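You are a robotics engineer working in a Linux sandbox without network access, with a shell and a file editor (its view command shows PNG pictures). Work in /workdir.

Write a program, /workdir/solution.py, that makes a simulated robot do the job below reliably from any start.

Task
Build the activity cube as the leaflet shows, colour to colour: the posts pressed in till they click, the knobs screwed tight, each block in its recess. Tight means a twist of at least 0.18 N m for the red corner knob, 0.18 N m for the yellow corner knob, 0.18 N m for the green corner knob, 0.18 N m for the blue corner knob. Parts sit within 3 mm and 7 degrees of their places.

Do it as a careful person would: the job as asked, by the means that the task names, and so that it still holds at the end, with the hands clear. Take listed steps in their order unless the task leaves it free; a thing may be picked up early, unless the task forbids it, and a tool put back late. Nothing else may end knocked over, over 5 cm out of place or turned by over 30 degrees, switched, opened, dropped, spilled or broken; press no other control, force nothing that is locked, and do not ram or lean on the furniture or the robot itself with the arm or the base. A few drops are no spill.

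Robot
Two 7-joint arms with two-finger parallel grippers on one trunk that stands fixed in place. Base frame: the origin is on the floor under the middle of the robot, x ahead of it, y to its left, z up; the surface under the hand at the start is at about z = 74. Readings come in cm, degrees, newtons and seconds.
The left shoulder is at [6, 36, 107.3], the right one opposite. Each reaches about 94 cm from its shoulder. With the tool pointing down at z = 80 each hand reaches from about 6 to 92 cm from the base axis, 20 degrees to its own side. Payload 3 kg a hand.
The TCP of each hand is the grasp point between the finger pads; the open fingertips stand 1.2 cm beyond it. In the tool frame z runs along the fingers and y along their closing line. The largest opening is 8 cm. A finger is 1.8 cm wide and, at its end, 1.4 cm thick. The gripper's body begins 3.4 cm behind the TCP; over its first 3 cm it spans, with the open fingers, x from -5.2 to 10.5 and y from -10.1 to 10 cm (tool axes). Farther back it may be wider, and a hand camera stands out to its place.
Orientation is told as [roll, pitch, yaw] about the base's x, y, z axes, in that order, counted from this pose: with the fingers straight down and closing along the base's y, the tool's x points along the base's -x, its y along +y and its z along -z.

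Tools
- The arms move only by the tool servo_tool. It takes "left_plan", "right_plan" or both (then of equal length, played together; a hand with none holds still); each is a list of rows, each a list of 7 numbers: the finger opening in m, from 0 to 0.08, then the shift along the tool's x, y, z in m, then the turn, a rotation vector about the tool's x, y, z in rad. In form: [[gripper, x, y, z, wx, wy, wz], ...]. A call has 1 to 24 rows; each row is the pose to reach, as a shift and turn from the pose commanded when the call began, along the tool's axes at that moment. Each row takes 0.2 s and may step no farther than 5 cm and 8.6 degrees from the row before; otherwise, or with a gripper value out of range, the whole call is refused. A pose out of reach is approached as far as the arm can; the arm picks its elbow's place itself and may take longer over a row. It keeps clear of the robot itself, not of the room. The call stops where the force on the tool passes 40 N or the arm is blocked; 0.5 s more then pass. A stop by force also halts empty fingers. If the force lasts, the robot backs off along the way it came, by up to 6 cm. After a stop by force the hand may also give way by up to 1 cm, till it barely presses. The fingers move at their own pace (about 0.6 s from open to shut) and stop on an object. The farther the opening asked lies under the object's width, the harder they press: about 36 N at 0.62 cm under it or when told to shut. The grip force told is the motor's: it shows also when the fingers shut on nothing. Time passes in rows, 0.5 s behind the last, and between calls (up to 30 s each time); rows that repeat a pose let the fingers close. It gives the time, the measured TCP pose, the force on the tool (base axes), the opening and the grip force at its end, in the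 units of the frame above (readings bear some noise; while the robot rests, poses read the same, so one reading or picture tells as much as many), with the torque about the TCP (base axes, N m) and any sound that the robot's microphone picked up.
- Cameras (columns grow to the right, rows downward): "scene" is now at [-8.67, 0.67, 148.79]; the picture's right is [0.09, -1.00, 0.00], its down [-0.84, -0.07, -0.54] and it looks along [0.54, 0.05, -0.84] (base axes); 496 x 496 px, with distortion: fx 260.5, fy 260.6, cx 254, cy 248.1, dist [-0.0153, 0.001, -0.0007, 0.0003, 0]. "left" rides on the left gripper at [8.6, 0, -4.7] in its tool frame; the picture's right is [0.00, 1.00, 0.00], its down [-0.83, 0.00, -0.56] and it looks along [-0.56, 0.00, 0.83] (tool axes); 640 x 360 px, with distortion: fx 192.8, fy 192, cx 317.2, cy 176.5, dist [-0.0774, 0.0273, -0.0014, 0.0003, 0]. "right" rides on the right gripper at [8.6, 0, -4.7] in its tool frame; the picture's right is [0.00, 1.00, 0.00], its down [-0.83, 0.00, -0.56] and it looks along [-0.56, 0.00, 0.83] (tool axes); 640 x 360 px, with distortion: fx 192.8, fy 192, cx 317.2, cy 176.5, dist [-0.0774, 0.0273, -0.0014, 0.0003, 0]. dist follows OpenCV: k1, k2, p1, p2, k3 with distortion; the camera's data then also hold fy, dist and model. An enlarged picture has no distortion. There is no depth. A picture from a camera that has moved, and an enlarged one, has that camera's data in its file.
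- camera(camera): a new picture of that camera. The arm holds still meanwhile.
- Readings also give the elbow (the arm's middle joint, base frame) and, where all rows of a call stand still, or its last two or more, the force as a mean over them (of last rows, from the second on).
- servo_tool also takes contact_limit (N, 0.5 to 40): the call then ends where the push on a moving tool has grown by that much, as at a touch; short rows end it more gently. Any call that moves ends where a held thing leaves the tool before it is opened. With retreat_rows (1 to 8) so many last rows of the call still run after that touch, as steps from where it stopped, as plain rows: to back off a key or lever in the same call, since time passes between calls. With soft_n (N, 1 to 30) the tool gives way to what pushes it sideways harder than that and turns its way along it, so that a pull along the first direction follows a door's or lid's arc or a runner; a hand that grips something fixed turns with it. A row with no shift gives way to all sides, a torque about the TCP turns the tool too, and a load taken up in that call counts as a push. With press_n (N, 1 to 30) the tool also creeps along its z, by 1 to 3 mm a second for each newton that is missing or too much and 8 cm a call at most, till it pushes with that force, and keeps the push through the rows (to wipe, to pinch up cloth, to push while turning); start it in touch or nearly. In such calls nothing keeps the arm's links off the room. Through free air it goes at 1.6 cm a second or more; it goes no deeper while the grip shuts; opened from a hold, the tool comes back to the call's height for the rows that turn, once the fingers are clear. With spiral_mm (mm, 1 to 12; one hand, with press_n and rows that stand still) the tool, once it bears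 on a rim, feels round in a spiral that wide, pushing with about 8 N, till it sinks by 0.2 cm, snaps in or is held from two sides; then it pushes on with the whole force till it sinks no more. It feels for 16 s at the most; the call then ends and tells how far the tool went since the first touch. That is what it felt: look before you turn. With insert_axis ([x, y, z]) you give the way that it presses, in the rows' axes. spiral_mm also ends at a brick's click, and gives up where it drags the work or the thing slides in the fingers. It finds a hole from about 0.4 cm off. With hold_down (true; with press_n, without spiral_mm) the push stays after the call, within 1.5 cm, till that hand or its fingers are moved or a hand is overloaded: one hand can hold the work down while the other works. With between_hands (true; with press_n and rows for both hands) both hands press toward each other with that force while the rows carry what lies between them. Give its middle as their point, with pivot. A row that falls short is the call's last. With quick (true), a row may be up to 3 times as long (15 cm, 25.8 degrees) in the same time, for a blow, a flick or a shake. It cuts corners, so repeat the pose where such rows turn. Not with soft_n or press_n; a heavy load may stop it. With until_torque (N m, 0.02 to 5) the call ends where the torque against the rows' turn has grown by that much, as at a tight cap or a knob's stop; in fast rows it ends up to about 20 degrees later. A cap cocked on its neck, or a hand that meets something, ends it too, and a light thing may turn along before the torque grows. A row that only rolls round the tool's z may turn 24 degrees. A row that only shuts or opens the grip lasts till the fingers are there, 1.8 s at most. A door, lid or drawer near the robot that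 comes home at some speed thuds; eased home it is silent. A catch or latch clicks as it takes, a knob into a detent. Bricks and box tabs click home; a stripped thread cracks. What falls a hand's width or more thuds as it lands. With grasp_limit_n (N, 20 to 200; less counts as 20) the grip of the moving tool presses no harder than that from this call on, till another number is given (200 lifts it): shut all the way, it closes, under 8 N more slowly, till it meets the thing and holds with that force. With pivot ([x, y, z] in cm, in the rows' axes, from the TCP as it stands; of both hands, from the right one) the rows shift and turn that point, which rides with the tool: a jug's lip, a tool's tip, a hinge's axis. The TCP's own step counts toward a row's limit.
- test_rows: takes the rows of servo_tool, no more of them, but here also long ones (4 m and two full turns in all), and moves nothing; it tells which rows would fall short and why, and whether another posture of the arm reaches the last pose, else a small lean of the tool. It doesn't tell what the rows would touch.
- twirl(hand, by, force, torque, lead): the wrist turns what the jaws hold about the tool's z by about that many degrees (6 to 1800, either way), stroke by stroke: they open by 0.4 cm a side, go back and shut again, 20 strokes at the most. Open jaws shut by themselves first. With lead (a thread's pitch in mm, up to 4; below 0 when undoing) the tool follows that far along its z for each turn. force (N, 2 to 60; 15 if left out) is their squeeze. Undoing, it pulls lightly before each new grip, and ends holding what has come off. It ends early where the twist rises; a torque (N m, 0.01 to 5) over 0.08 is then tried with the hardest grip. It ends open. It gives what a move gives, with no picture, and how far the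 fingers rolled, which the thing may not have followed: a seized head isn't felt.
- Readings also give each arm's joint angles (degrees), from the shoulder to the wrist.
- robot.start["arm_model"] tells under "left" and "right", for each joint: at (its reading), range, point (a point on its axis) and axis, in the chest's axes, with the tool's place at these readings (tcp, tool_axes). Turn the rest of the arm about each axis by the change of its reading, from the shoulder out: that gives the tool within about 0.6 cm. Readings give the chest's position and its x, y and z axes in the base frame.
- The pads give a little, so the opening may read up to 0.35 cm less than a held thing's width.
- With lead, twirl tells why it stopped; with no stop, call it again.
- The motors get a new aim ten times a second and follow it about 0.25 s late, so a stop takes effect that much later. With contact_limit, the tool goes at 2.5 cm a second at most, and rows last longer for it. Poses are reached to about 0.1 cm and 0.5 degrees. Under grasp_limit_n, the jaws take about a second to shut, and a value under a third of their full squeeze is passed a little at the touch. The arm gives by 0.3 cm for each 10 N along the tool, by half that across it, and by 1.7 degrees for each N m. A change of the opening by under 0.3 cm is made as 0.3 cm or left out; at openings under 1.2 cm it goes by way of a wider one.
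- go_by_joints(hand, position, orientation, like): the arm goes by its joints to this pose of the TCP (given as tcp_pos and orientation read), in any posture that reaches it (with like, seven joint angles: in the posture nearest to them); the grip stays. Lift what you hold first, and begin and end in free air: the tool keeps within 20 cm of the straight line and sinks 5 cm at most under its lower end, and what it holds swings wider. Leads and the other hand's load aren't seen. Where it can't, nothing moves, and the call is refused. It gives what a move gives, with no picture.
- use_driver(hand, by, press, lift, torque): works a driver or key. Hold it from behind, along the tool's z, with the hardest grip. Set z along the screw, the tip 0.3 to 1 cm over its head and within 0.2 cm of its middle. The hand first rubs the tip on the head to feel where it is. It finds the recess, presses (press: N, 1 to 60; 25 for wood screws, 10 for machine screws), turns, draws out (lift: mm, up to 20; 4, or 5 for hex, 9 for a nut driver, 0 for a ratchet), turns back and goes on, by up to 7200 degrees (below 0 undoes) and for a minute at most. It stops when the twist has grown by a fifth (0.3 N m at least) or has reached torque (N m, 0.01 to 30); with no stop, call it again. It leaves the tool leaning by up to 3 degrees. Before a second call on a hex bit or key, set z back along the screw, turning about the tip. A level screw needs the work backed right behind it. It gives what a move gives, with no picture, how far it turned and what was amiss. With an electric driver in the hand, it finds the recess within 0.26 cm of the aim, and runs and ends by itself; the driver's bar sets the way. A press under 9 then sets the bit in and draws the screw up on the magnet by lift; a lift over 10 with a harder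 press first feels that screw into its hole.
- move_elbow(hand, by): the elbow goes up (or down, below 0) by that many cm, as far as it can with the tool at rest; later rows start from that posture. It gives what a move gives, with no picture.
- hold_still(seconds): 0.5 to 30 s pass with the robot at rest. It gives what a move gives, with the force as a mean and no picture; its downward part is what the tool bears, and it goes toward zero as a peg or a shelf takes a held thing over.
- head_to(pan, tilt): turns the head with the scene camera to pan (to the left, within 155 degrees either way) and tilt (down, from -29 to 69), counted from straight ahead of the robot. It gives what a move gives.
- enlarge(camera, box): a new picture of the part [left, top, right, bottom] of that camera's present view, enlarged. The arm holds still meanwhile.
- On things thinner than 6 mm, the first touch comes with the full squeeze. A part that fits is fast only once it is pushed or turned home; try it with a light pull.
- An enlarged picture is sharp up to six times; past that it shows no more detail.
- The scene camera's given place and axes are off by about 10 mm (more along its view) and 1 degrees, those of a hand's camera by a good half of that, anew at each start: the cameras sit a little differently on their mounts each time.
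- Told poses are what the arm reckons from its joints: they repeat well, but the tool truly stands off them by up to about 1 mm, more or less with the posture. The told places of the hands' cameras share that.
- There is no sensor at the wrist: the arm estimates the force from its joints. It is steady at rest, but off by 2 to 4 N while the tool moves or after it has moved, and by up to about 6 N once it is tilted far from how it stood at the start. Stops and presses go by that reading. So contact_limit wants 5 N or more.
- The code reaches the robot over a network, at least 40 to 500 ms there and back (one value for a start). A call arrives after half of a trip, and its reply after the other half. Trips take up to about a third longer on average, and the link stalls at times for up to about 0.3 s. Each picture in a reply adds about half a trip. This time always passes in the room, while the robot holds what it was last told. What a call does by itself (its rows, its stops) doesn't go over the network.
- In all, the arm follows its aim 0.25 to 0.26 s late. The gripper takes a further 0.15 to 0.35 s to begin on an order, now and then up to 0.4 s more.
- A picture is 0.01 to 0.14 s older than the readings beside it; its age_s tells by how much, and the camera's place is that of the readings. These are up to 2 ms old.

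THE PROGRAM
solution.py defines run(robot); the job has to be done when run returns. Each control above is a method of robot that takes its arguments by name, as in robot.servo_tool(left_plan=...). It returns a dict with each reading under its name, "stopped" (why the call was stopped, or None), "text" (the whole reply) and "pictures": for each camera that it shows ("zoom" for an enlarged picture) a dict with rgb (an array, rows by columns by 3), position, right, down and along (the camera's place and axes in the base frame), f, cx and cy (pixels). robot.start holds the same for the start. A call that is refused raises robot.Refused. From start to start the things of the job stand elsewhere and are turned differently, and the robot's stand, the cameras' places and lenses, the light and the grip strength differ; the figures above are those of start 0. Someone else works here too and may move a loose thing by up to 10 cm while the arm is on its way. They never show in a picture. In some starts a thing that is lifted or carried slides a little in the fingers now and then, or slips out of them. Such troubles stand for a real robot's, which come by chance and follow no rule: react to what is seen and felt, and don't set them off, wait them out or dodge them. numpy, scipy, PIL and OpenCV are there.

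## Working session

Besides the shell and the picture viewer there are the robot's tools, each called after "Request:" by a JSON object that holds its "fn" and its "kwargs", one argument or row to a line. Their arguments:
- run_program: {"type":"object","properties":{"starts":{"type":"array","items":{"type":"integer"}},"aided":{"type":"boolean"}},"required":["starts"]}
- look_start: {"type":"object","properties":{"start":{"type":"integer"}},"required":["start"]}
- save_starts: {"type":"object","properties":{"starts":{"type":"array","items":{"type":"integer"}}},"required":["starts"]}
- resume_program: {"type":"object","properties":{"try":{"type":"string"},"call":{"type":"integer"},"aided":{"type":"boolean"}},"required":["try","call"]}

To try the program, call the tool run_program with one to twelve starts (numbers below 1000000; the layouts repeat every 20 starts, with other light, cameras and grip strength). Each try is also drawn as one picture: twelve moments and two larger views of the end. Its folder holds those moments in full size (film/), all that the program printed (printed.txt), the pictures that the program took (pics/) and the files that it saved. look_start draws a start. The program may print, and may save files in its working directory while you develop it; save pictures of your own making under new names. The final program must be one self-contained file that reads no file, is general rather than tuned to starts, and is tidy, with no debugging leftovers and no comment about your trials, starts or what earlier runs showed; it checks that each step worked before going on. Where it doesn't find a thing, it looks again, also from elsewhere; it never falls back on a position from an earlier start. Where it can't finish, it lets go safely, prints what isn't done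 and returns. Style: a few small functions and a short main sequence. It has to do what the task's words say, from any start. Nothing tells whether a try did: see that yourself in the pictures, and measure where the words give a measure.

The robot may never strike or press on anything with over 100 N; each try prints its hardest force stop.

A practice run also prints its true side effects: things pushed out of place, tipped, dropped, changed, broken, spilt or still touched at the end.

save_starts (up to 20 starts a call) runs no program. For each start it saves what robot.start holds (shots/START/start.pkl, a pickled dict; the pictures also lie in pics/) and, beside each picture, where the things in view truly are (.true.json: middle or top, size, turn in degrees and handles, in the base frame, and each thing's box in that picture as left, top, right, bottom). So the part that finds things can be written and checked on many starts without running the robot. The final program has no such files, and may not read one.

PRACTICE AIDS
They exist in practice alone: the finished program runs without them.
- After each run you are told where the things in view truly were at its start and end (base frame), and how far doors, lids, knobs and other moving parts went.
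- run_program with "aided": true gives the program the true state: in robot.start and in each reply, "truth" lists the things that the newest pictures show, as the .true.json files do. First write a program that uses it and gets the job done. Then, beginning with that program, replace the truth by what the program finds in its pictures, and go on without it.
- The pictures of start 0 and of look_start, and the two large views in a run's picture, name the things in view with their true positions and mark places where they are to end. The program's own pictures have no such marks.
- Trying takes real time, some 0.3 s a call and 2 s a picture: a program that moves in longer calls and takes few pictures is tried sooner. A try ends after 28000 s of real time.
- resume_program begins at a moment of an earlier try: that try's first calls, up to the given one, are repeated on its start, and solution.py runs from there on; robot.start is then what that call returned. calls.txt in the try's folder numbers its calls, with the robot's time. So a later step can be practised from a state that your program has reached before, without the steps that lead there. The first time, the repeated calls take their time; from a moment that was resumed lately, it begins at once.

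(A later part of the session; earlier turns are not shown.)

```bash
cd /workdir; ls; ls my | head -80; cmp solution.py my/cube_v8c.py && echo same; wc cube.py my/cube_v8c.py drop6.py dev.py
```

```text
__pycache__
arm.py
cal1.py
cal2.py
cube.py
dbg.py
dev.py
drop.py
drop2.py
drop3.py
drop4.py
drop5.py
drop6.py
exp.py
faults.py
hem.py
lg.sh
lg2.sh
lg3.sh
lib0.py
meas.py
mont.py
my
pics
rec.py
runs
sc118.py
sc118b.py
shots
show.py
solution.py
start0
t1.py
t2.py
vis.py
a.png
all.png
b.png
b0.txt
b1.txt
bare.py
bench.py
bundle.py
cal118.pkl
cal_45_68.pkl
cal_66_54.pkl
cube_v1.py
cube_v2.py
cube_v4.py
cube_v5.py
cube_v6.py
cube_v7a.py
cube_v7b.py
cube_v8a.py
cube_v8b.py
cube_v8c.py
cube_v9a.py
cube_v9b.py
cube_v9c.py
cube_v9d.py
dbg9.py
dbg_slide.py
drops.py
e1.pkl
edges.py
edges2.py
ends.png
fv.py
hs.py
hues.py
ih.py
leaf.png
leaf.py
lev.py
lid.pkl
multi.py
offl.py
offp.py
offq.py
offr.py
pan.pkl
pan.py
pan2.py
panels.pkl
peg.py
plans.py
plans2.py
posts.pkl
postz.py
r118.pkl
r119.pkl
rect.py
replay.py
rescore.py
seen.pkl
seen_blocks.pkl
seen_knob.pkl
seen_knob2.pkl
seen_knob3.pkl
seen_panels.pkl
stat.py
state.pkl
surv.py
t118.py
t119.py
t_edge.py
t_teal.py
tables.png
top.png
top.py
top118.py
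unused.py
v1.py
v2.py
wb.py
same
  1504   9427  73513 cube.py
  1362   8490  66202 my/cube_v8c.py
    61    184   3702 drop6.py
    87    320   4820 dev.py
  3014  18421 148237 total
```

```bash
cd /workdir; cat drop6.py; cat dev.py
```

```text
"""lay panels flat on purpose, let the program recover them"""
import sys,pickle,traceback; sys.path.insert(0,'/workdir')
import numpy as np, cube as C, dev
from cube import *
OUT=[];STATES=[];O=[np.zeros(3)];B=[None]
def say(p,pose):
    c=bodies(p.shape,pose)[-1]; r=B[0].rack(); o=r[5].mean(0)*(1,1,0) if r else 0
    return f"{(c.mean(0)-o).round(1)} sl {np.degrees(np.arccos(min(1,abs(pose[2,0])))):.0f}"
def watch():
    ex,pl,pa,sp,te,cw=C.examine,Rescue.plan,C.pose_among,Rescue.slide_plan,C.table_edge,Rescue.clear_way
    def pose_among(p,views,known,landing):
        OUT[-1].update(views=[dev.pack(v) for v in views],known=known)
        r=pa(p,views,known,landing); OUT[-1].update(pose=r[0],share=r[1]); return r
    def examine(b,a,p,landing):
        e=dict(part=p.name,landing=landing.copy(),home=b.home,side=a.side,cube=b.cube,source=None,rack=b.rack(),call=dev.N[0],bench=dev.freeze(b)); OUT.append(e)
        pose,others=ex(b,a,p,landing); e['others']={q.name:v for q,v in others.items()}
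        dev.log('=  examined',say(p,pose),'share',round(e['share'],2),'entry',len(OUT)-1,'call',e['call'],{q.name:v[:2,3] for q,v in others.items()})
        print('  #%d'%(len(OUT)-1),say(p,pose),round(e['share'],1))
        return pose,others
    def plan(self,pose,known):
        r=pl(self,pose,known)
        if r and sys._getframe(1).f_code.co_name=='fetch':
            hand,op,held=r; ask=np.degrees(np.arccos(min(1,abs((pose@inv(held))[:3,1]@hand[:3,1])))).round()
            OUT[-1].update(hand=hand,op=op); print('   askew',ask)
            dev.log('=  plan askew',ask,'hand',hand[:3,3],'z',hand[:3,2],'y',hand[:3,1],'op',round(op,1),'hold',inv(held)[:3,3],inv(held)[:3,2],'call',dev.N[0])
        return r
    def slide_plan(self,pose,cl):
        r=sp(self,pose,cl)
        if r: print('   slide',(r[0][:3,:3]@r[1])[:2].round(1)); dev.log('=  slide',r[0][:3,:3]@r[1],'call',dev.N[0])
        return r
    def table_edge(v,spot):
        r=te(v,spot); k=B[0].rack(); OUT[-1]['edge']=dev.pack(v),spot,r; dev.log('=  edge',round(r,1),k and round(r-k[5].mean(0)[0],1)); return r
    def clear_way(self,*a): r=cw(self,*a); print('   cleared'); return r
    C.examine,Rescue.plan,C.pose_among,Rescue.slide_plan,C.table_edge,Rescue.clear_way=examine,plan,pose_among,slide_plan,table_edge,clear_way
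def trial(b,p,rng,way):
    arm,s=C.locate(b,p)
    source,held=C.pick(b,arm,p,s)
    try:
        arm.rise(arm.pose[2,3]+4.5)
        foot=np.r_[source[:2,3]+(way*rng.uniform(.4,.9),rng.normal(0,.7)),77.15+rng.uniform(.1,1)]
        arm.go(frame(*foot,rng.normal(0,4),way*10)@frame(yaw=yaw_of(source))@inv(held))
    except Slip: print('   (slip)')
    landing=np.r_[(arm.pose@held)[:2,3],TRAY]
    arm.grip(4); arm.play([np.zeros(6)]*3); arm.rise(92)
    dev.log('=  dropped',p.name,'call',dev.N[0])
    Rescue(b,arm,p,source,landing).sighting()
def main(robot):
    watch(); b=B[0]=Bench(robot)
    persist(b,b.calibrate,b.right); persist(b,b.calibrate,b.left); persist(b,b.draw_near,b.left)
    rng=np.random.default_rng(int(abs(robot.start['right_tcp_pos'][0]*1000+robot.start['left_tcp_pos'][1]*77))+SALT)
    plan=PLANS[rng.integers(len(PLANS))]
    try:
        for i,p in enumerate(C.PARTS[:8]):
            if i in plan and b.levels[p]==TRAY: print(p.name,plan[i]); trial(b,p,rng,plan[i])
            persist(b,lambda q:C.install(b,q),p)
            if i in plan: print('  installed')
    except Setback as x: print('END',p.name,str(x)[:60])
    except Exception: print(traceback.format_exc()[-400:])
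    finally: pickle.dump(OUT,open('fallen.pkl','wb'))
PLANS=[{5:1,7:-1},{4:1},{4:-1},{6:-1,7:1},{6:1,7:-1},{6:-1},{7:-1},{6:-1,7:-1}]; SALT=2
def run(robot): dev.run(robot,main)
"""logging wrapper"""
import sys,pickle,time,os,cv2,numpy as np
sys.path.insert(0,'/workdir')
import cube as C
np.set_printoptions(suppress=True,precision=2,linewidth=200)
LOG=[];SEEN=[];T=[0]
def log(*a): LOG.append('%4d '%T[0]+' '.join(str(x) for x in a))
def wrap(owner,name,after):
    f=getattr(owner,name)
    def g(*a,**k):
        r=f(*a,**k); after(r,sys._getframe(1),*a,**k); return r
    setattr(owner,name,g)
_call=C.Arm.call
def call(self,name,**k):
    try: return _call(self,name,**k)
    finally:
        r=self.reply; T[0]=r['time_s']
        extra=[l for l in r['text'].split('\n') if not l.startswith(('time_s','left','right','chest','head','stop'))]
        opt={a:b for a,b in k.items() if 'plan' not in a and a!='hand'}
        st=(r['stopped'] or '').replace('the force on the tool changed by as much as was asked','TOUCH').replace('; the commanded pose is now the measured one','')
        if 'TOUCH' in st: st=st[:st.index('TOUCH')+5]
        line=(self.side[0],name[:5],opt or '',r[self.side+'_tcp_pos'],r[self.side+'_orientation'],'F',r[self.side+'_contact_force'],'w',self.width,st[:200],extra or '')
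        log('!' if (st and 'TOUCH' not in st) or extra else ('.' if opt else ' '),*line)
C.Arm.call=call
def after_fit(r,fr,view,shape,guess,slack=None,hidden=(),reach=None):
    who=fr.f_code.co_name
    while who in('seek','<genexpr>'): fr=fr.f_back; who=fr.f_code.co_name
    if who in('calibrate',) or isinstance(view,list): return
    log('  fit',who,len(SEEN),C.step_of(r[0])[[0,1,2,5]] if who!='in_hand' else '','d',C.step_of(C.inv(guess)@r[0]),round(r[1],2))
    SEEN.append(dict(who=who,view=pack(view),shape=shape,guess=guess,pose=r[0],hidden=list(hidden),slack=slack,share=r[1],part=PART[0]))
_vinit=C.View.__init__
def vinit(s,p,fix,gain=1): _vinit(s,p,fix,gain); s.raw,s.gain=np.uint8(p['rgb']),gain
C.View.__init__=vinit
def pack(v):
    if not hasattr(v,'packed'): v.packed=dict(png=cv2.imencode('.jpg',v.raw,[cv2.IMWRITE_JPEG_QUALITY,97,cv2.IMWRITE_JPEG_SAMPLING_FACTOR,cv2.IMWRITE_JPEG_SAMPLING_FACTOR_444])[1],told=v.told,pose=v.pose,f=v.f,centre=v.centre,gain=v.gain)
    return v.packed
def unpack(d,M=C):
    p=d['told']; return M.View(dict(rgb=cv2.imdecode(d['png'],1),position=p[:3,3],right=p[:3,0],down=p[:3,1],along=p[:3,2],f=d['f'],cx=d['centre'][0]+.5,cy=d['centre'][1]+.5),C.inv(p)@d['pose'],d.get('gain',1))
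PART=['']
N=[0];STATES=[];MARK=False
def freeze(b):
    r=b.left.robot
    for o in (b.left,b.right,b.head): o.robot=None
    keep=[a.reply for a in b.arms]
    for a in b.arms: a.reply={k:v for k,v in a.reply.items() if k!='pictures'}
    try: return pickle.dumps(b)
    finally:
        for o in (b.left,b.right,b.head): o.robot=r
        for a,k in zip(b.arms,keep): a.reply=k
class Counter:
    def __init__(s,r): s._r=r
    def __getattr__(s,n):
        v=getattr(s._r,n)
        if n in('start','Refused') or not callable(v): return v
        def g(*a,**k): N[0]+=1; return v(*a,**k)
        return g
def resumed(folder,index,count=99):
    """main that goes on from a saved state"""
    st=pickle.load(open(folder+'/states.pkl','rb'))[index]
    def main(robot):
        b=pickle.loads(st['bench'])
        for o in (b.left,b.right,b.head): o.robot=robot
        N[0]=st['call']
        names=[p.name for p in C.PARTS]
        C.Bench.calibrate=C.Bench.draw_near=lambda s,a: None
        b.levels=dict.fromkeys(C.PARTS,C.TRAY); C.build(b,C.PARTS[names.index(st['part']):][:count])
    return main
def hook():
    wrap(C,'fit',after_fit)
    wrap(C,'astray',lambda r,fr,b,a,p,s: log('=  astray' if r else '   sits',p.name,C.step_of(C.inv(b.cube@s)@max(SEEN[-2:],key=lambda e:e['share'])['pose']),round(max(e['share'] for e in SEEN[-2:]),2)))
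    wrap(C,'in_hand',lambda r,fr,a,p,h,d: log('=  held',p.name,C.step_of(r@C.inv(h)),d))
    wrap(C,'lift_between',lambda r,fr,s: log('   lift',round(r,2)))
    wrap(C,'likeliest',lambda r,fr,c,*a: log('   likeliest',type(c[0]).__name__,None if r is None else C.step_of(r)[[0,1,5]]))
    wrap(C.Arm,'calibrate',lambda r,fr,s,*a: log('=  calib',s.side,C.step_of(s.fix),C.step_of(r),s.gain))
    wrap(C.Arm,'insert',lambda r,fr,a,h,t,*_: log('=  insert',PART[0],r,C.step_of(C.inv(t)@a.pose@h)))
    f=C.install
    def install(b,p):
        PART[0]=p.name; b.right.play([np.zeros(6)]) if MARK else None; log('= ',p.name,'call',N[0])
        STATES.append(dict(call=N[0],part=p.name,bench=freeze(b))); return f(b,p)
    C.install=install
    C.print=lambda *a: (log('!!',*a),print('%d'%T[0],PART[0],*a))
def run(robot,main=None):
    hook(); t=time.process_time()
    try: (main or C.run)(Counter(robot))
    finally:
        print('cpu',round(time.process_time()-t))
        open('log.txt','w').write('\n'.join(LOG)+'\n'); pickle.dump(SEEN,open('seen.pkl','wb')); pickle.dump(STATES,open('states.pkl','wb'))
```

```bash
cd /workdir; cp cube.py my/cube_v9e.py; sed -n 1,520p cube.py
```

```text
"""Builds the activity cube: posts, panels, lid, knobs and blocks, in the leaflet's order.

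Every part is a few coloured convex bodies. It is found roughly by the head camera, then exactly by laying its
outline on the pictures of the hand that takes it. Lengths are in cm, angles in degrees, poses are 4 x 4.
"""
from contextlib import suppress
from itertools import product

import cv2
import numpy as np
from numpy.linalg import inv, norm
from scipy.ndimage import gaussian_filter1d
from scipy.optimize import least_squares, linprog
from scipy.spatial import ConvexHull
from scipy.spatial.transform import Rotation


class Setback(Exception):
    """A step did not work; it may be tried again."""


class Slip(Setback):
    """The held part has left the fingers."""


class Stall(Setback):
    """The arm did not get to where it was sent."""


def require(condition, trouble, kind=Setback):
    if not condition:
        raise kind(trouble)


# ---------------------------------------------------------------- poses

def frame(x=0.0, y=0.0, z=0.0, yaw=0.0, pitch=0.0, roll=0.0):
    pose = np.eye(4)
    pose[:3, :3] = Rotation.from_euler("xyz", [roll, pitch, yaw], degrees=True).as_matrix()
    pose[:3, 3] = x, y, z
    return pose


def tool(*place, **named):
    """A tool pose; without turns the fingers point down and close along y."""
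    return frame(*place, **named) @ np.diag([-1.0, 1.0, -1.0, 1.0])


def nudge(step):
    """The pose of a shift and a rotation vector."""
    pose = frame(*step[:3])
    pose[:3, :3] = Rotation.from_rotvec(step[3:6], degrees=True).as_matrix()
    return pose


def step_of(pose):
    return np.r_[pose[:3, 3], Rotation.from_matrix(pose[:3, :3]).as_rotvec(degrees=True)]


def carry(pose, points):
    return np.asarray(points, float) @ pose[:3, :3].T + pose[:3, 3]


def yaw_of(pose):
    return np.degrees(np.arctan2(-pose[0, 1], pose[1, 1]))


def wrap(angle, period=360.0):
    return (angle + period / 2) % period - period / 2


# ---------------------------------------------------------------- shapes: lists of (colour, convex body)

TABLE, TRAY, RIM = 74.0, 74.4, 75.2
CORNERS = {"blue": (1, 1), "green": (1, -1), "yellow": (-1, -1), "red": (-1, 1)}
WOOD = np.array([1.165, 1, 0.815])      # its red, green and blue in a light in which the trays are grey
# For each colour: its hue, how far the hue may stray, and the saturations at which it begins and is full.
COLOURS = {"red": (0, 15, .1, 1), "orange": (25, 11, .35, .9), "wood": (31, 12, 0, .75), "yellow": (47, 10, .15, 1),
           "green": (122, 24, 0, .9), "teal": (186, 17, .1, 1), "blue": (222, 15, .15, 1), "purple": (261, 18, .1, .9),
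           "pink": (328, 22, 0, .8)}


def ring(sides, radius, z, turn=0.0, at=(0.0, 0.0)):
    angle = np.radians(turn + np.arange(sides) * 360 / sides)
    return np.c_[at[0] + radius * np.cos(angle), at[1] + radius * np.sin(angle), np.full(sides, z)]


def prism(sides, levels, turn=0.0):
    return np.vstack([ring(sides, radius, z, turn) for z, radius in levels])


def box(xs, ys, zs):
    return np.array([[x, y, z] for x in xs for y in ys for z in zs], float)


def plate(height, spacing, radius):
    """The base or the lid: a wooden slab with a coloured disc near each corner."""
    slab = np.vstack([ring(16, 1.2, z, at=7.6 * np.array(s)) for s in CORNERS.values() for z in (0, height)])
    return [(c, ring(32, radius, height, at=spacing * np.array(s))) for c, s in CORNERS.items()] + [("wood", slab)]


def moved(shape, pose):
    return [(colour, carry(pose, body)) for colour, body in shape]


def shape_of(poses):
    """The shape of several parts together, each at its pose."""
    return [body for part, pose in poses.items() for body in moved(part.shape, pose)]


def bodies(shape, pose):
    return [carry(pose, body) for _, body in shape]


def flat(body):
    return np.linalg.matrix_rank(body - body[0], 1e-6) < 3


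def blocked(eye, points, body):
    """Which points lie in or behind the convex body, seen from the eye."""
    if flat(body):
        return np.zeros(len(points), bool)
    planes = ConvexHull(body).equations
    start = planes[:, :3] @ eye + planes[:, 3] + 0.03
    rate = (points - eye) @ planes[:, :3].T
    cut = -start / np.where(np.abs(rate) < 1e-9, 1e-9, rate)
    return np.where(rate < 0, cut, 0).max(1) < np.where(rate >= 0, cut, 1).min(1).clip(None, 1)


# ---------------------------------------------------------------- seeing

def camera_pose(picture):
    pose = frame(*picture["position"])
    axes = np.array([picture["right"], picture["down"], picture["along"]]).T
    pose[:3, :3] = Rotation.from_matrix(axes).as_matrix()
    return pose


class View:
    """An enlarged picture, with its camera's pose corrected by `fix` and its colours by `gain`."""

    def __init__(self, picture, fix, gain=1):
        self.rgb = np.float32(picture["rgb"] * gain)
        self.glare = np.clip((np.float32(picture["rgb"].max(2)) - 235) / 20, 0, 1)
        self.told = camera_pose(picture)
        self.pose = self.told @ fix
        self.f, self.centre = picture["f"], np.array([picture["cx"], picture["cy"]]) - 0.5
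        self.hsv = cv2.cvtColor(cv2.GaussianBlur(self.rgb, (0, 0), 0.8) / 255, cv2.COLOR_RGB2HSV)
        self.tints = {}

    def project(self, points, pose=None):
        local = carry(inv(self.pose if pose is None else pose), points)
        depth = np.maximum(local[..., 2], 0.5)
        return self.centre + self.f * local[..., :2] / depth[..., None], depth

    def ground(self, pixels, z):
        rays = np.c_[(pixels - self.centre) / self.f, np.ones(len(pixels))] @ self.pose[:3, :3].T
        return self.pose[:3, 3] + rays * ((z - self.pose[2, 3]) / np.minimum(rays[:, 2:], -1e-3))

    def tint(self, colour):
        """How much each pixel is of this colour, 0 to 1."""
        if colour not in self.tints:
            (hue, saturation, value), (middle, spread, pale, full) = self.hsv.transpose(2, 0, 1), COLOURS[colour]
            if colour == "wood":
                saturation = np.minimum(saturation, 2.1 - 3 * saturation)
            near = np.exp(-0.5 * (wrap(hue - middle) / (spread + 8 * self.glare)) ** 4)
            strong = ((saturation - pale) / (full - pale)).clip(0)
            self.tints[colour] = np.float32(near * strong * (8 * value).clip(0, 1))
        return self.tints[colour]

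    def shows(self, pixels, margin=2):
        return np.all((pixels > margin) & (pixels < np.array(self.rgb.shape[1::-1]) - 1 - margin), axis=-1)


def sample(image, pixels):
    pixels = pixels.astype(np.float32)
    return cv2.remap(image, pixels[..., 0], pixels[..., 1], cv2.INTER_LINEAR, borderMode=cv2.BORDER_REPLICATE)


def hull_of(view, points):
    pixels = view.project(points)[0]
    return pixels, cv2.convexHull(pixels.astype(np.float32), returnPoints=False)[:, 0]


def covered(polygon, pixels):
    edges = np.roll(polygon, -1, 0) - polygon
    to = pixels[:, None] - polygon
    return np.all(edges[:, 0] * to[..., 1] - edges[:, 1] * to[..., 0] > 0, axis=1)


def facing(view, shape, pose):
    """The shape without the flat faces that are seen edge-on or hidden by its own colourless bodies."""
    eye = carry(inv(pose), view.pose[:3, 3])

    def shown(face):
        middle = face.mean(0)
        steep = abs(np.linalg.svd(face - middle)[2][2] @ (eye - middle)) > 0.12 * norm(eye - middle)
        return steep and not any(blocked(eye, middle[None], body)[0] for colour, body in shape if colour is None)

    return [(colour, body) for colour, body in shape if not flat(body) or shown(body)]


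def outline(view, shape, pose, hidden):
    """For each body: its colour, points on its visible outline, their outward directions, pixels and weights."""
    shape = facing(view, shape, pose)
    placed = bodies(shape, pose)
    hulls = [hull_of(view, body) for body in placed]
    for k, (colour, body) in enumerate(shape):
        if colour is None:
            continue
        pixels, order = hulls[k]
        points, normals, weights = [], [], []
        for a, b in zip(order, np.roll(order, -1)):
            edge = pixels[b] - pixels[a]
            length = norm(edge) + 1e-9
            count = int(np.clip(length / 4, 1, 60))
            points.append(body[a] + (np.arange(count)[:, None] + 0.5) / count * (body[b] - body[a]))
            normals.append(np.tile([edge[1] / length, -edge[0] / length], (count, 1)))
            weights += [min(1, 4 / count)] * count
        points, normals, weights = np.vstack(points), np.vstack(normals), np.array(weights)
        at, depth = view.project(carry(pose, points))
        keep = view.shows(at, 5) & (depth > 2)
        for other, (corners, around) in enumerate(hulls):
            if other != k and shape[other][0] == colour:
                keep &= ~covered(corners[around], at + 3 * normals) & ~covered(corners[around], at + 0.4 * normals)
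        for other in [b for b, (tone, _) in zip(placed, shape) if tone != colour] + list(hidden):
            if keep.any():
                keep[keep] = ~blocked(view.pose[:3, 3], carry(pose, points[keep]), other)
        if keep.any():
            yield colour, points[keep], normals[keep], at[keep], weights[keep]


def trace(view, shape, pose, reach, hidden=()):
    """Where the picture shows the outline, within `reach` cm: rows of model point, normal, pixel, found, weight."""
    marks = [np.zeros((0, 9))]
    for colour, points, normals, at, weights in outline(view, shape, pose, hidden):
        span = int(np.clip(reach * view.f / view.project(carry(pose, points))[1].mean(), 3, 80))
        steps = np.arange(-span - 4, span + 5)
        tint = sample(view.tint(colour), at[:, None] + steps[:, None] * normals[:, None])
        drop = -gaussian_filter1d(tint, 1.0, axis=1, order=1)[:, 4:-4]
        best = (drop * np.exp(-0.5 * (steps[4:-4] / span) ** 2)).argmax(1)
        rows = np.arange(len(best))
        inner, outer = tint[rows, best + 1], tint[rows, best + 7]
        found = (inner - outer > 0.12) & (outer < 0.65 * inner)
        at = at + (best - span)[:, None] * normals
        for _ in range(3):
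            strip = sample(view.rgb, at[:, None] + np.arange(-3, 4.1, 0.5)[:, None] * normals[:, None])
            inside, outside = strip[:, :2].mean(1), strip[:, -3:].mean(1) + 1
            own = inside - outside * ((inside * outside).sum(1) / (outside ** 2).sum(1))[:, None]
            share = np.einsum("nkc,nc->nk", strip[:, 1:12], own) / ((own ** 2).sum(1)[:, None] + 1)
            at = at + (0.5 * np.clip(share, 0, 1).sum(1) - 2.75)[:, None] * normals
        marks.append(np.c_[points, normals, at, found, weights])
    return np.vstack(marks)


def misfit(view, marks, pose, camera=None):
    """How far each mark lies off the model's outline, in cm."""
    pixels, depth = view.project(carry(pose, marks[:, :3]), camera)
    return ((pixels - marks[:, 5:7]) * marks[:, 3:5]).sum(1) * depth / view.f


def adjust(errors, weights, slack, scale):
    """Robust least squares; `slack` is how far each unknown may be expected to go, 0 for not at all."""
    slack = np.asarray(slack, float)
    free = slack > 0

    def spread(x):
        full = np.zeros(len(slack))
        full[free] = x * slack[free]
        return full

    def cost(x):
        e = errors(spread(x)) / scale
        return np.r_[np.sign(e) * np.sqrt(np.log1p(e * e) * weights * min(1, 60 / weights.sum())), x]

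    return spread(least_squares(cost, np.zeros(free.sum()), max_nfev=30).x)


STANDING, LEANING, TOPPLED = (1, 1, 0, 0, 0, 20), (1, 1, 0, 0, 3, 20), (1, 1, 1, 10, 10, 10)


def fit(view, shape, guess, slack=STANDING, hidden=(), reach=0.6):
    """The pose that lays the shape's outline on the view, or on a list of them, and the share of it that agrees."""
    pose, views = guess, view if isinstance(view, list) else [view]

    def errors(step):
        return np.concatenate([misfit(v, marks, guess @ nudge(step)) for v, marks in zip(views, good)]) + step[6]

    for span in (reach, reach / 2, 0.15, 0.1):
        traced = [trace(v, shape, pose, span, hidden) for v in views]
        good = [marks[marks[:, 7] > 0] for marks in traced]
        weights = np.vstack(good)[:, 8]
        if len(weights) < 12:
            return guess, 0.0
        step = adjust(errors, weights, (*slack, 0.02), span / 4)
        pose = guess @ nudge(step)
    close = 0.03 + views[0].project(pose[:3, 3])[1] / views[0].f
    return pose, float(weights[np.abs(errors(step)) < close].sum() / np.vstack(traced)[:, 8].sum())


def search(view, shape, guess, radius, turn):
    """Rough poses within `radius` and `turn` of the guess, with their scores, by correlation in a top view."""
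    points = np.vstack(bodies([b for b in shape if b[0]], guess))
    colours = {colour for colour, _ in shape} - {None, "wood"}
    extent = norm(points[:, :2] - guess[:2, 3], axis=1).max()
    cell, z = (0.2 if extent * radius < 50 else 0.4), points[:, 2].mean()
    count = int(turn / min(15, 50 / extent))
    poses = [frame(*guess[:3, 3], yaw) @ frame(*-guess[:3, 3]) @ guess
             for yaw in np.linspace(-turn, turn, 2 * count + 1)]
    shadows = [[(colour, view.ground(view.project(carry(pose, body))[0], z)[:, :2] - guess[:2, 3])
                for colour, body in facing(view, shape, pose) if colour in colours] for pose in poses]
    half = int(min(25, max([1] + [np.abs(corners).max() for shadow in shadows for _, corners in shadow])) / cell) + 6
    span = int(radius / cell)
    line = np.arange(-half - span, half + span + 1) * cell
    grid = np.stack([*np.meshgrid(line + guess[0, 3], line + guess[1, 3]), np.full((len(line),) * 2, z)], -1)
    pixels = view.project(grid)[0]
    tops = {c: np.float32(np.minimum(sample(view.tint(c), pixels), 0.6) * view.shows(pixels)) for c in colours}
    scores, areas = np.zeros((len(poses), 2 * span + 1, 2 * span + 1), np.float32), np.ones(len(poses))
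    for k, shadow in enumerate(shadows):
        for colour in dict(shadow):
            mask = np.zeros((2 * half + 1,) * 2, np.uint8)
            for tone, corners in shadow:
                if tone == colour:
                    cv2.fillConvexPoly(mask, cv2.convexHull(np.int32((corners / cell + half) * 8)), 1, shift=3)
            rim = cv2.dilate(mask, np.ones((3, 3)), iterations=round(0.8 / cell)) - mask
            template = np.float32(mask / max(1, mask.sum()) - rim / max(1, rim.sum()))
            scores[k] += cv2.matchTemplate(tops[colour], template, cv2.TM_CCORR) / len(tops)
            areas[k] += mask.sum()
    scores *= (areas / areas.max())[:, None, None] ** 0.75
    best = scores.max(0)
    for _ in range(3):
        row, column = np.unravel_index(best.argmax(), best.shape)
        shift = frame((column - span) * cell, (row - span) * cell)
        yield shift @ poses[scores[:, row, column].argmax()], best[row, column]
        cv2.circle(best, (int(column), int(row)), int(2 / cell), -1.0, -1)


def seek(view, shape, guess, radius, turn, slack=STANDING, hidden=()):
    """Search, then fit: the pose and the share of its outline that agrees."""
    best = guess, 0.0
    for rough, _ in search(view, shape, guess, radius, turn):
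        for yaw, reach in ((0, 0.6), (0, 1.4), (-0.6 * turn, 0.6), (0.6 * turn, 0.6)):
            if best[1] < 0.8:
                best = max(best, fit(view, shape, rough @ frame(yaw=yaw), slack, hidden, reach), key=lambda f: f[1])
    return best


def likeliest(cameras, shape, period, z, possible):
    """The best pose of the shape anywhere on the table, from one camera for each half of it; or None."""
    found = []
    for camera, side in zip(cameras, (1, -1)):
        view = camera.look([(None, box((26, 84), (0, 52 * side), (TABLE, TABLE + 10)))], frame(), 4)
        for x, y, _ in box((41, 69), (13 * side, 39 * side), (0,)):
            found += [(score, pose, camera) for pose, score in search(view, shape, frame(x, y, z), 15, period / 2)
                      if score > 0.04 and possible(view, pose)]
    best = 0.0, None
    for score, rough, camera in sorted(found, key=lambda f: -f[0])[:6]:
        if score > best[0]:
            view = camera.look(shape, rough, 4)
            rough, score = next(search(view, shape, rough, 2, min(15, period / 2)))
            pose, share = fit(view, shape, rough)
            if score > 0.06 and possible(view, pose) and score * share > best[0]:
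                best = score * share, pose
    return best[1]


def patches(view, colour, known):
    """The outlines of the patches of this colour that are no known body of a like colour."""
    mask = np.uint8(view.tint(colour) > 0.22)
    for tone, body in known:
        if tone not in (None, "wood") and abs(wrap(COLOURS[tone][0] - COLOURS[colour][0])) < 35:
            pixels, order = hull_of(view, (body[:, None] + box(*[(-0.3, 0.3)] * 3)).reshape(-1, 3))
            cv2.fillConvexPoly(mask, np.int32(pixels[order]), 0)
    mask = cv2.morphologyEx(mask, cv2.MORPH_OPEN, np.ones((5, 5)))
    return [points[:, 0] for points in cv2.findContours(mask, cv2.RETR_EXTERNAL, cv2.CHAIN_APPROX_NONE)[0]]


def tumbled(sightings, points, spot):
    """Rough poses, turned any way, in which these points cover the patch of each view; the best first."""
    around, middle = ring(16, 1, 0)[:, :2].T, frame(*points.mean(0))
    extents = [(view, (patch @ around).max(0)) for view, patch in sightings]
    points = carry(inv(middle), points)

    def errors(step):
        placed = carry(nudge(step), points)
        over = np.concatenate([((v.project(placed)[0] @ around).max(0) - seen) * 20 / v.f for v, seen in extents])
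        return np.r_[np.where(over > 0, 0.3 * np.tanh(over), over), min(0, placed[:, 2].min() - TABLE)]

    tries = [least_squares(errors, [*spot, *turn], x_scale=[1] * 3 + [20] * 3, loss="soft_l1", f_scale=0.2, max_nfev=30)
             for turn in Rotation.random(32, 0).as_rotvec(degrees=True)]
    distinct = {round(found.cost, 2): found.x for found in tries}
    return [nudge(distinct[cost]) @ inv(middle) for cost in sorted(distinct)]


def bare_spot(view, near):
    """The place close to this one where the view shows the most plain table all round."""
    line = np.arange(-18, 18.1, 0.25)
    grid = np.stack([*np.meshgrid(line + near[0], line + near[1]), np.full((len(line),) * 2, TABLE)], -1)
    pixels, away = view.project(grid)[0], norm(grid[..., :2] - near[:2], axis=2)
    top = np.log(cv2.GaussianBlur(sample(view.rgb, pixels), (0, 0), 1.5) + 10)
    top -= 0.8 * top.mean(2, keepdims=True)
    plain = view.shows(pixels) & (norm(top - np.median(top[away < 7], axis=0), axis=2) < 0.1)
    room = cv2.distanceTransform(np.pad(np.uint8(plain), 1), cv2.DIST_L2, 5)[1:-1, 1:-1] / 4
    return grid.reshape(-1, 3)[(np.minimum(room, 9) - 0.2 * away).argmax()]


def table_edge(view, spot):
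    """Where the table ends along the x axis of a bare spot on it: there its colour first changes."""
    grid = carry(spot, box(np.arange(0, 20, 0.1), range(-12, 13), (0,))).reshape(-1, 25, 3)
    tones = np.log(np.median(sample(view.rgb, view.project(grid)[0]), axis=1) + 10)
    tones -= 0.8 * tones.mean(1, keepdims=True)
    return grid[(norm(tones - tones[0], axis=1) > 0.15).argmax(), 12]


def lift_between(sightings):
    """How much higher than assumed a thing stands, from its poses in two views."""
    (first, one), (second, other) = [(pose[:3, 3], pose[:3, 3] + (0, 0, 1.2) - view.pose[:3, 3])
                                     for view, pose in sightings]
    parallax = one[:2] / one[2] - other[:2] / other[2]
    return parallax @ (second - first)[:2] / (parallax @ parallax)


# ---------------------------------------------------------------- the robot

SHOULDER = np.array([6, 36, 107.3])     # the left one
WRIST_BACK, WRIST_IN = 20.7, 8.8        # from the TCP to the wrist joint: along the fingers, and toward the shoulder
WRIST_FREE = -130, 40                   # angles of the last joint that leave it room both ways
FOLDED = 21.9                           # the wrist comes no nearer to the shoulder
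REACH = 77.5                            # from a shoulder, with the fingers down and some room to spare
CLEAR = 90.0                            # over the top of everything but the leaflet
HIGH = 103.0                            # where the hand may turn any way with a part in it
JAWS = box((-.9, 0, .9), np.linspace(-1, 1, 15), (1.2, 0, -1.2, -2.4))     # y: in halves of their outer width
WRIST = np.vstack([box(np.linspace(-3.2, 3.2, 5), np.linspace(-10.1, 10.1, 15), (-3.4, -6.5, -9.5)),
                   box(np.linspace(-5.2, 10.5, 11), range(-4, 5, 2), (-3.4, -6.5, -9.5)),
                   prism(16, [(-z, 5.5) for z in range(12, 28, 2)])])


class Eye:
    """What carries a camera. `told` is where the robot says that the camera is."""

    def __init__(self, robot, camera, lens):
        self.robot, self.camera, self.lens = robot, camera, lens
        self.fix, self.gain = np.eye(4), np.array([1, 1, 1.12])

    def look(self, shape, pose, margin=1.0):
        """An enlarged picture of the shape, with a margin round it."""
        local, lens = carry(inv(self.told @ self.fix), np.vstack(bodies(shape, pose))), self.lens
        rays = np.vstack([(local[:, :2] + d) / np.maximum(local[:, 2:], 2) for d in (-margin, margin)]).clip(-1.8, 1.8)
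        square = (rays ** 2).sum(1, keepdims=True).clip(0, 2)
        bent = rays * (1 + lens["dist"][0] * square + lens["dist"][1] * square ** 2)
        size = np.array(lens["rgb"].shape[1::-1])
        pixels = (bent * lens["f"] + [lens["cx"], lens["cy"]]).clip(0, size)
        half = size * np.clip((np.ptp(pixels, axis=0) / size).max(), 1 / 6, 0.9) / 2
        middle = np.clip((pixels.min(0) + pixels.max(0)) / 2, half, size - half)
        window = np.r_[middle - half, middle + half].round().astype(int).tolist()
        return View(self.robot.enlarge(camera=self.camera, box=window)["pictures"]["zoom"], self.fix, self.gain)

    def balance(self, view, base):
        """Sets the colours right by the bare wood of the base."""
        spots = view.project(carry(base, box(range(-2, 3), (-6, -2, 0, 2, 6), (2,))))[0]
        wood = np.median(sample(view.rgb, spots[None])[0], axis=0) / self.gain + 1
        self.gain = np.clip(WOOD * wood[1] / wood, (0.88, 1, 1.03), (1.07, 1, 1.25))


class Head(Eye):
    """The scene camera, which overlooks the table."""

    def __init__(self, robot):
        robot.head_to(pan=0, tilt=50)
        super().__init__(robot, "scene", robot.camera(camera="scene")["pictures"]["scene"])
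        self.told = camera_pose(self.lens)

    def agree(self, seen, true):
        """Corrects the camera's pose by one thing whose pose is known better."""
        self.fix = inv(self.told) @ true @ inv(seen) @ self.told @ self.fix


class Arm(Eye):
    """One arm with its gripper and camera."""

    def __init__(self, robot, side):
        super().__init__(robot, side, robot.start["pictures"][side])
        self.side, self.sign, self.reply = side, 1 if side == "left" else -1, robot.start
        self.easy_yaw, self.mount = -50 * self.sign, inv(self.pose) @ camera_pose(self.lens)
        self.opening, self.holding, self.parked, self.clicked = 8.0, None, False, False

    @property
    def told(self):
        return self.pose @ self.mount

    @property
    def pose(self):
        return tool(*self.reply[self.side + "_tcp_pos"], *self.reply[self.side + "_orientation"][::-1])

    @property
    def width(self):
        return self.reply[self.side + "_width"]

    def call(self, name, **arguments):
        try:
            self.reply, self.parked = getattr(self.robot, name)(**arguments), False
        except self.robot.Refused as refusal:
            raise Setback(f"the robot refused a move: {refusal}") from None
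        self.clicked |= "snap" in self.reply["text"]
        stopped = self.reply["stopped"] or ""
        if self.holding and ("left the tool" in stopped or self.width < self.holding - 0.45):
            self.holding = None
            raise Slip("it slipped out of the fingers")
        return stopped

    def rows(self, steps):
        return np.array([[self.opening / 100, *(s[:3] / 100), *np.radians(s[3:])] for s in steps]).tolist()

    def play(self, steps, **options):
        return self.call("servo_tool", **{self.side + "_plan": self.rows(steps)}, **options)

    def leaned(self, pose):
        """The pose, leaned outward about the TCP where the arm could not fold tightly enough for it."""
        offset = pose[:3, 3] - SHOULDER * (1, self.sign, 1)
        hinge = np.array([-offset[1], offset[0], 0]) / norm(offset[:2])
```

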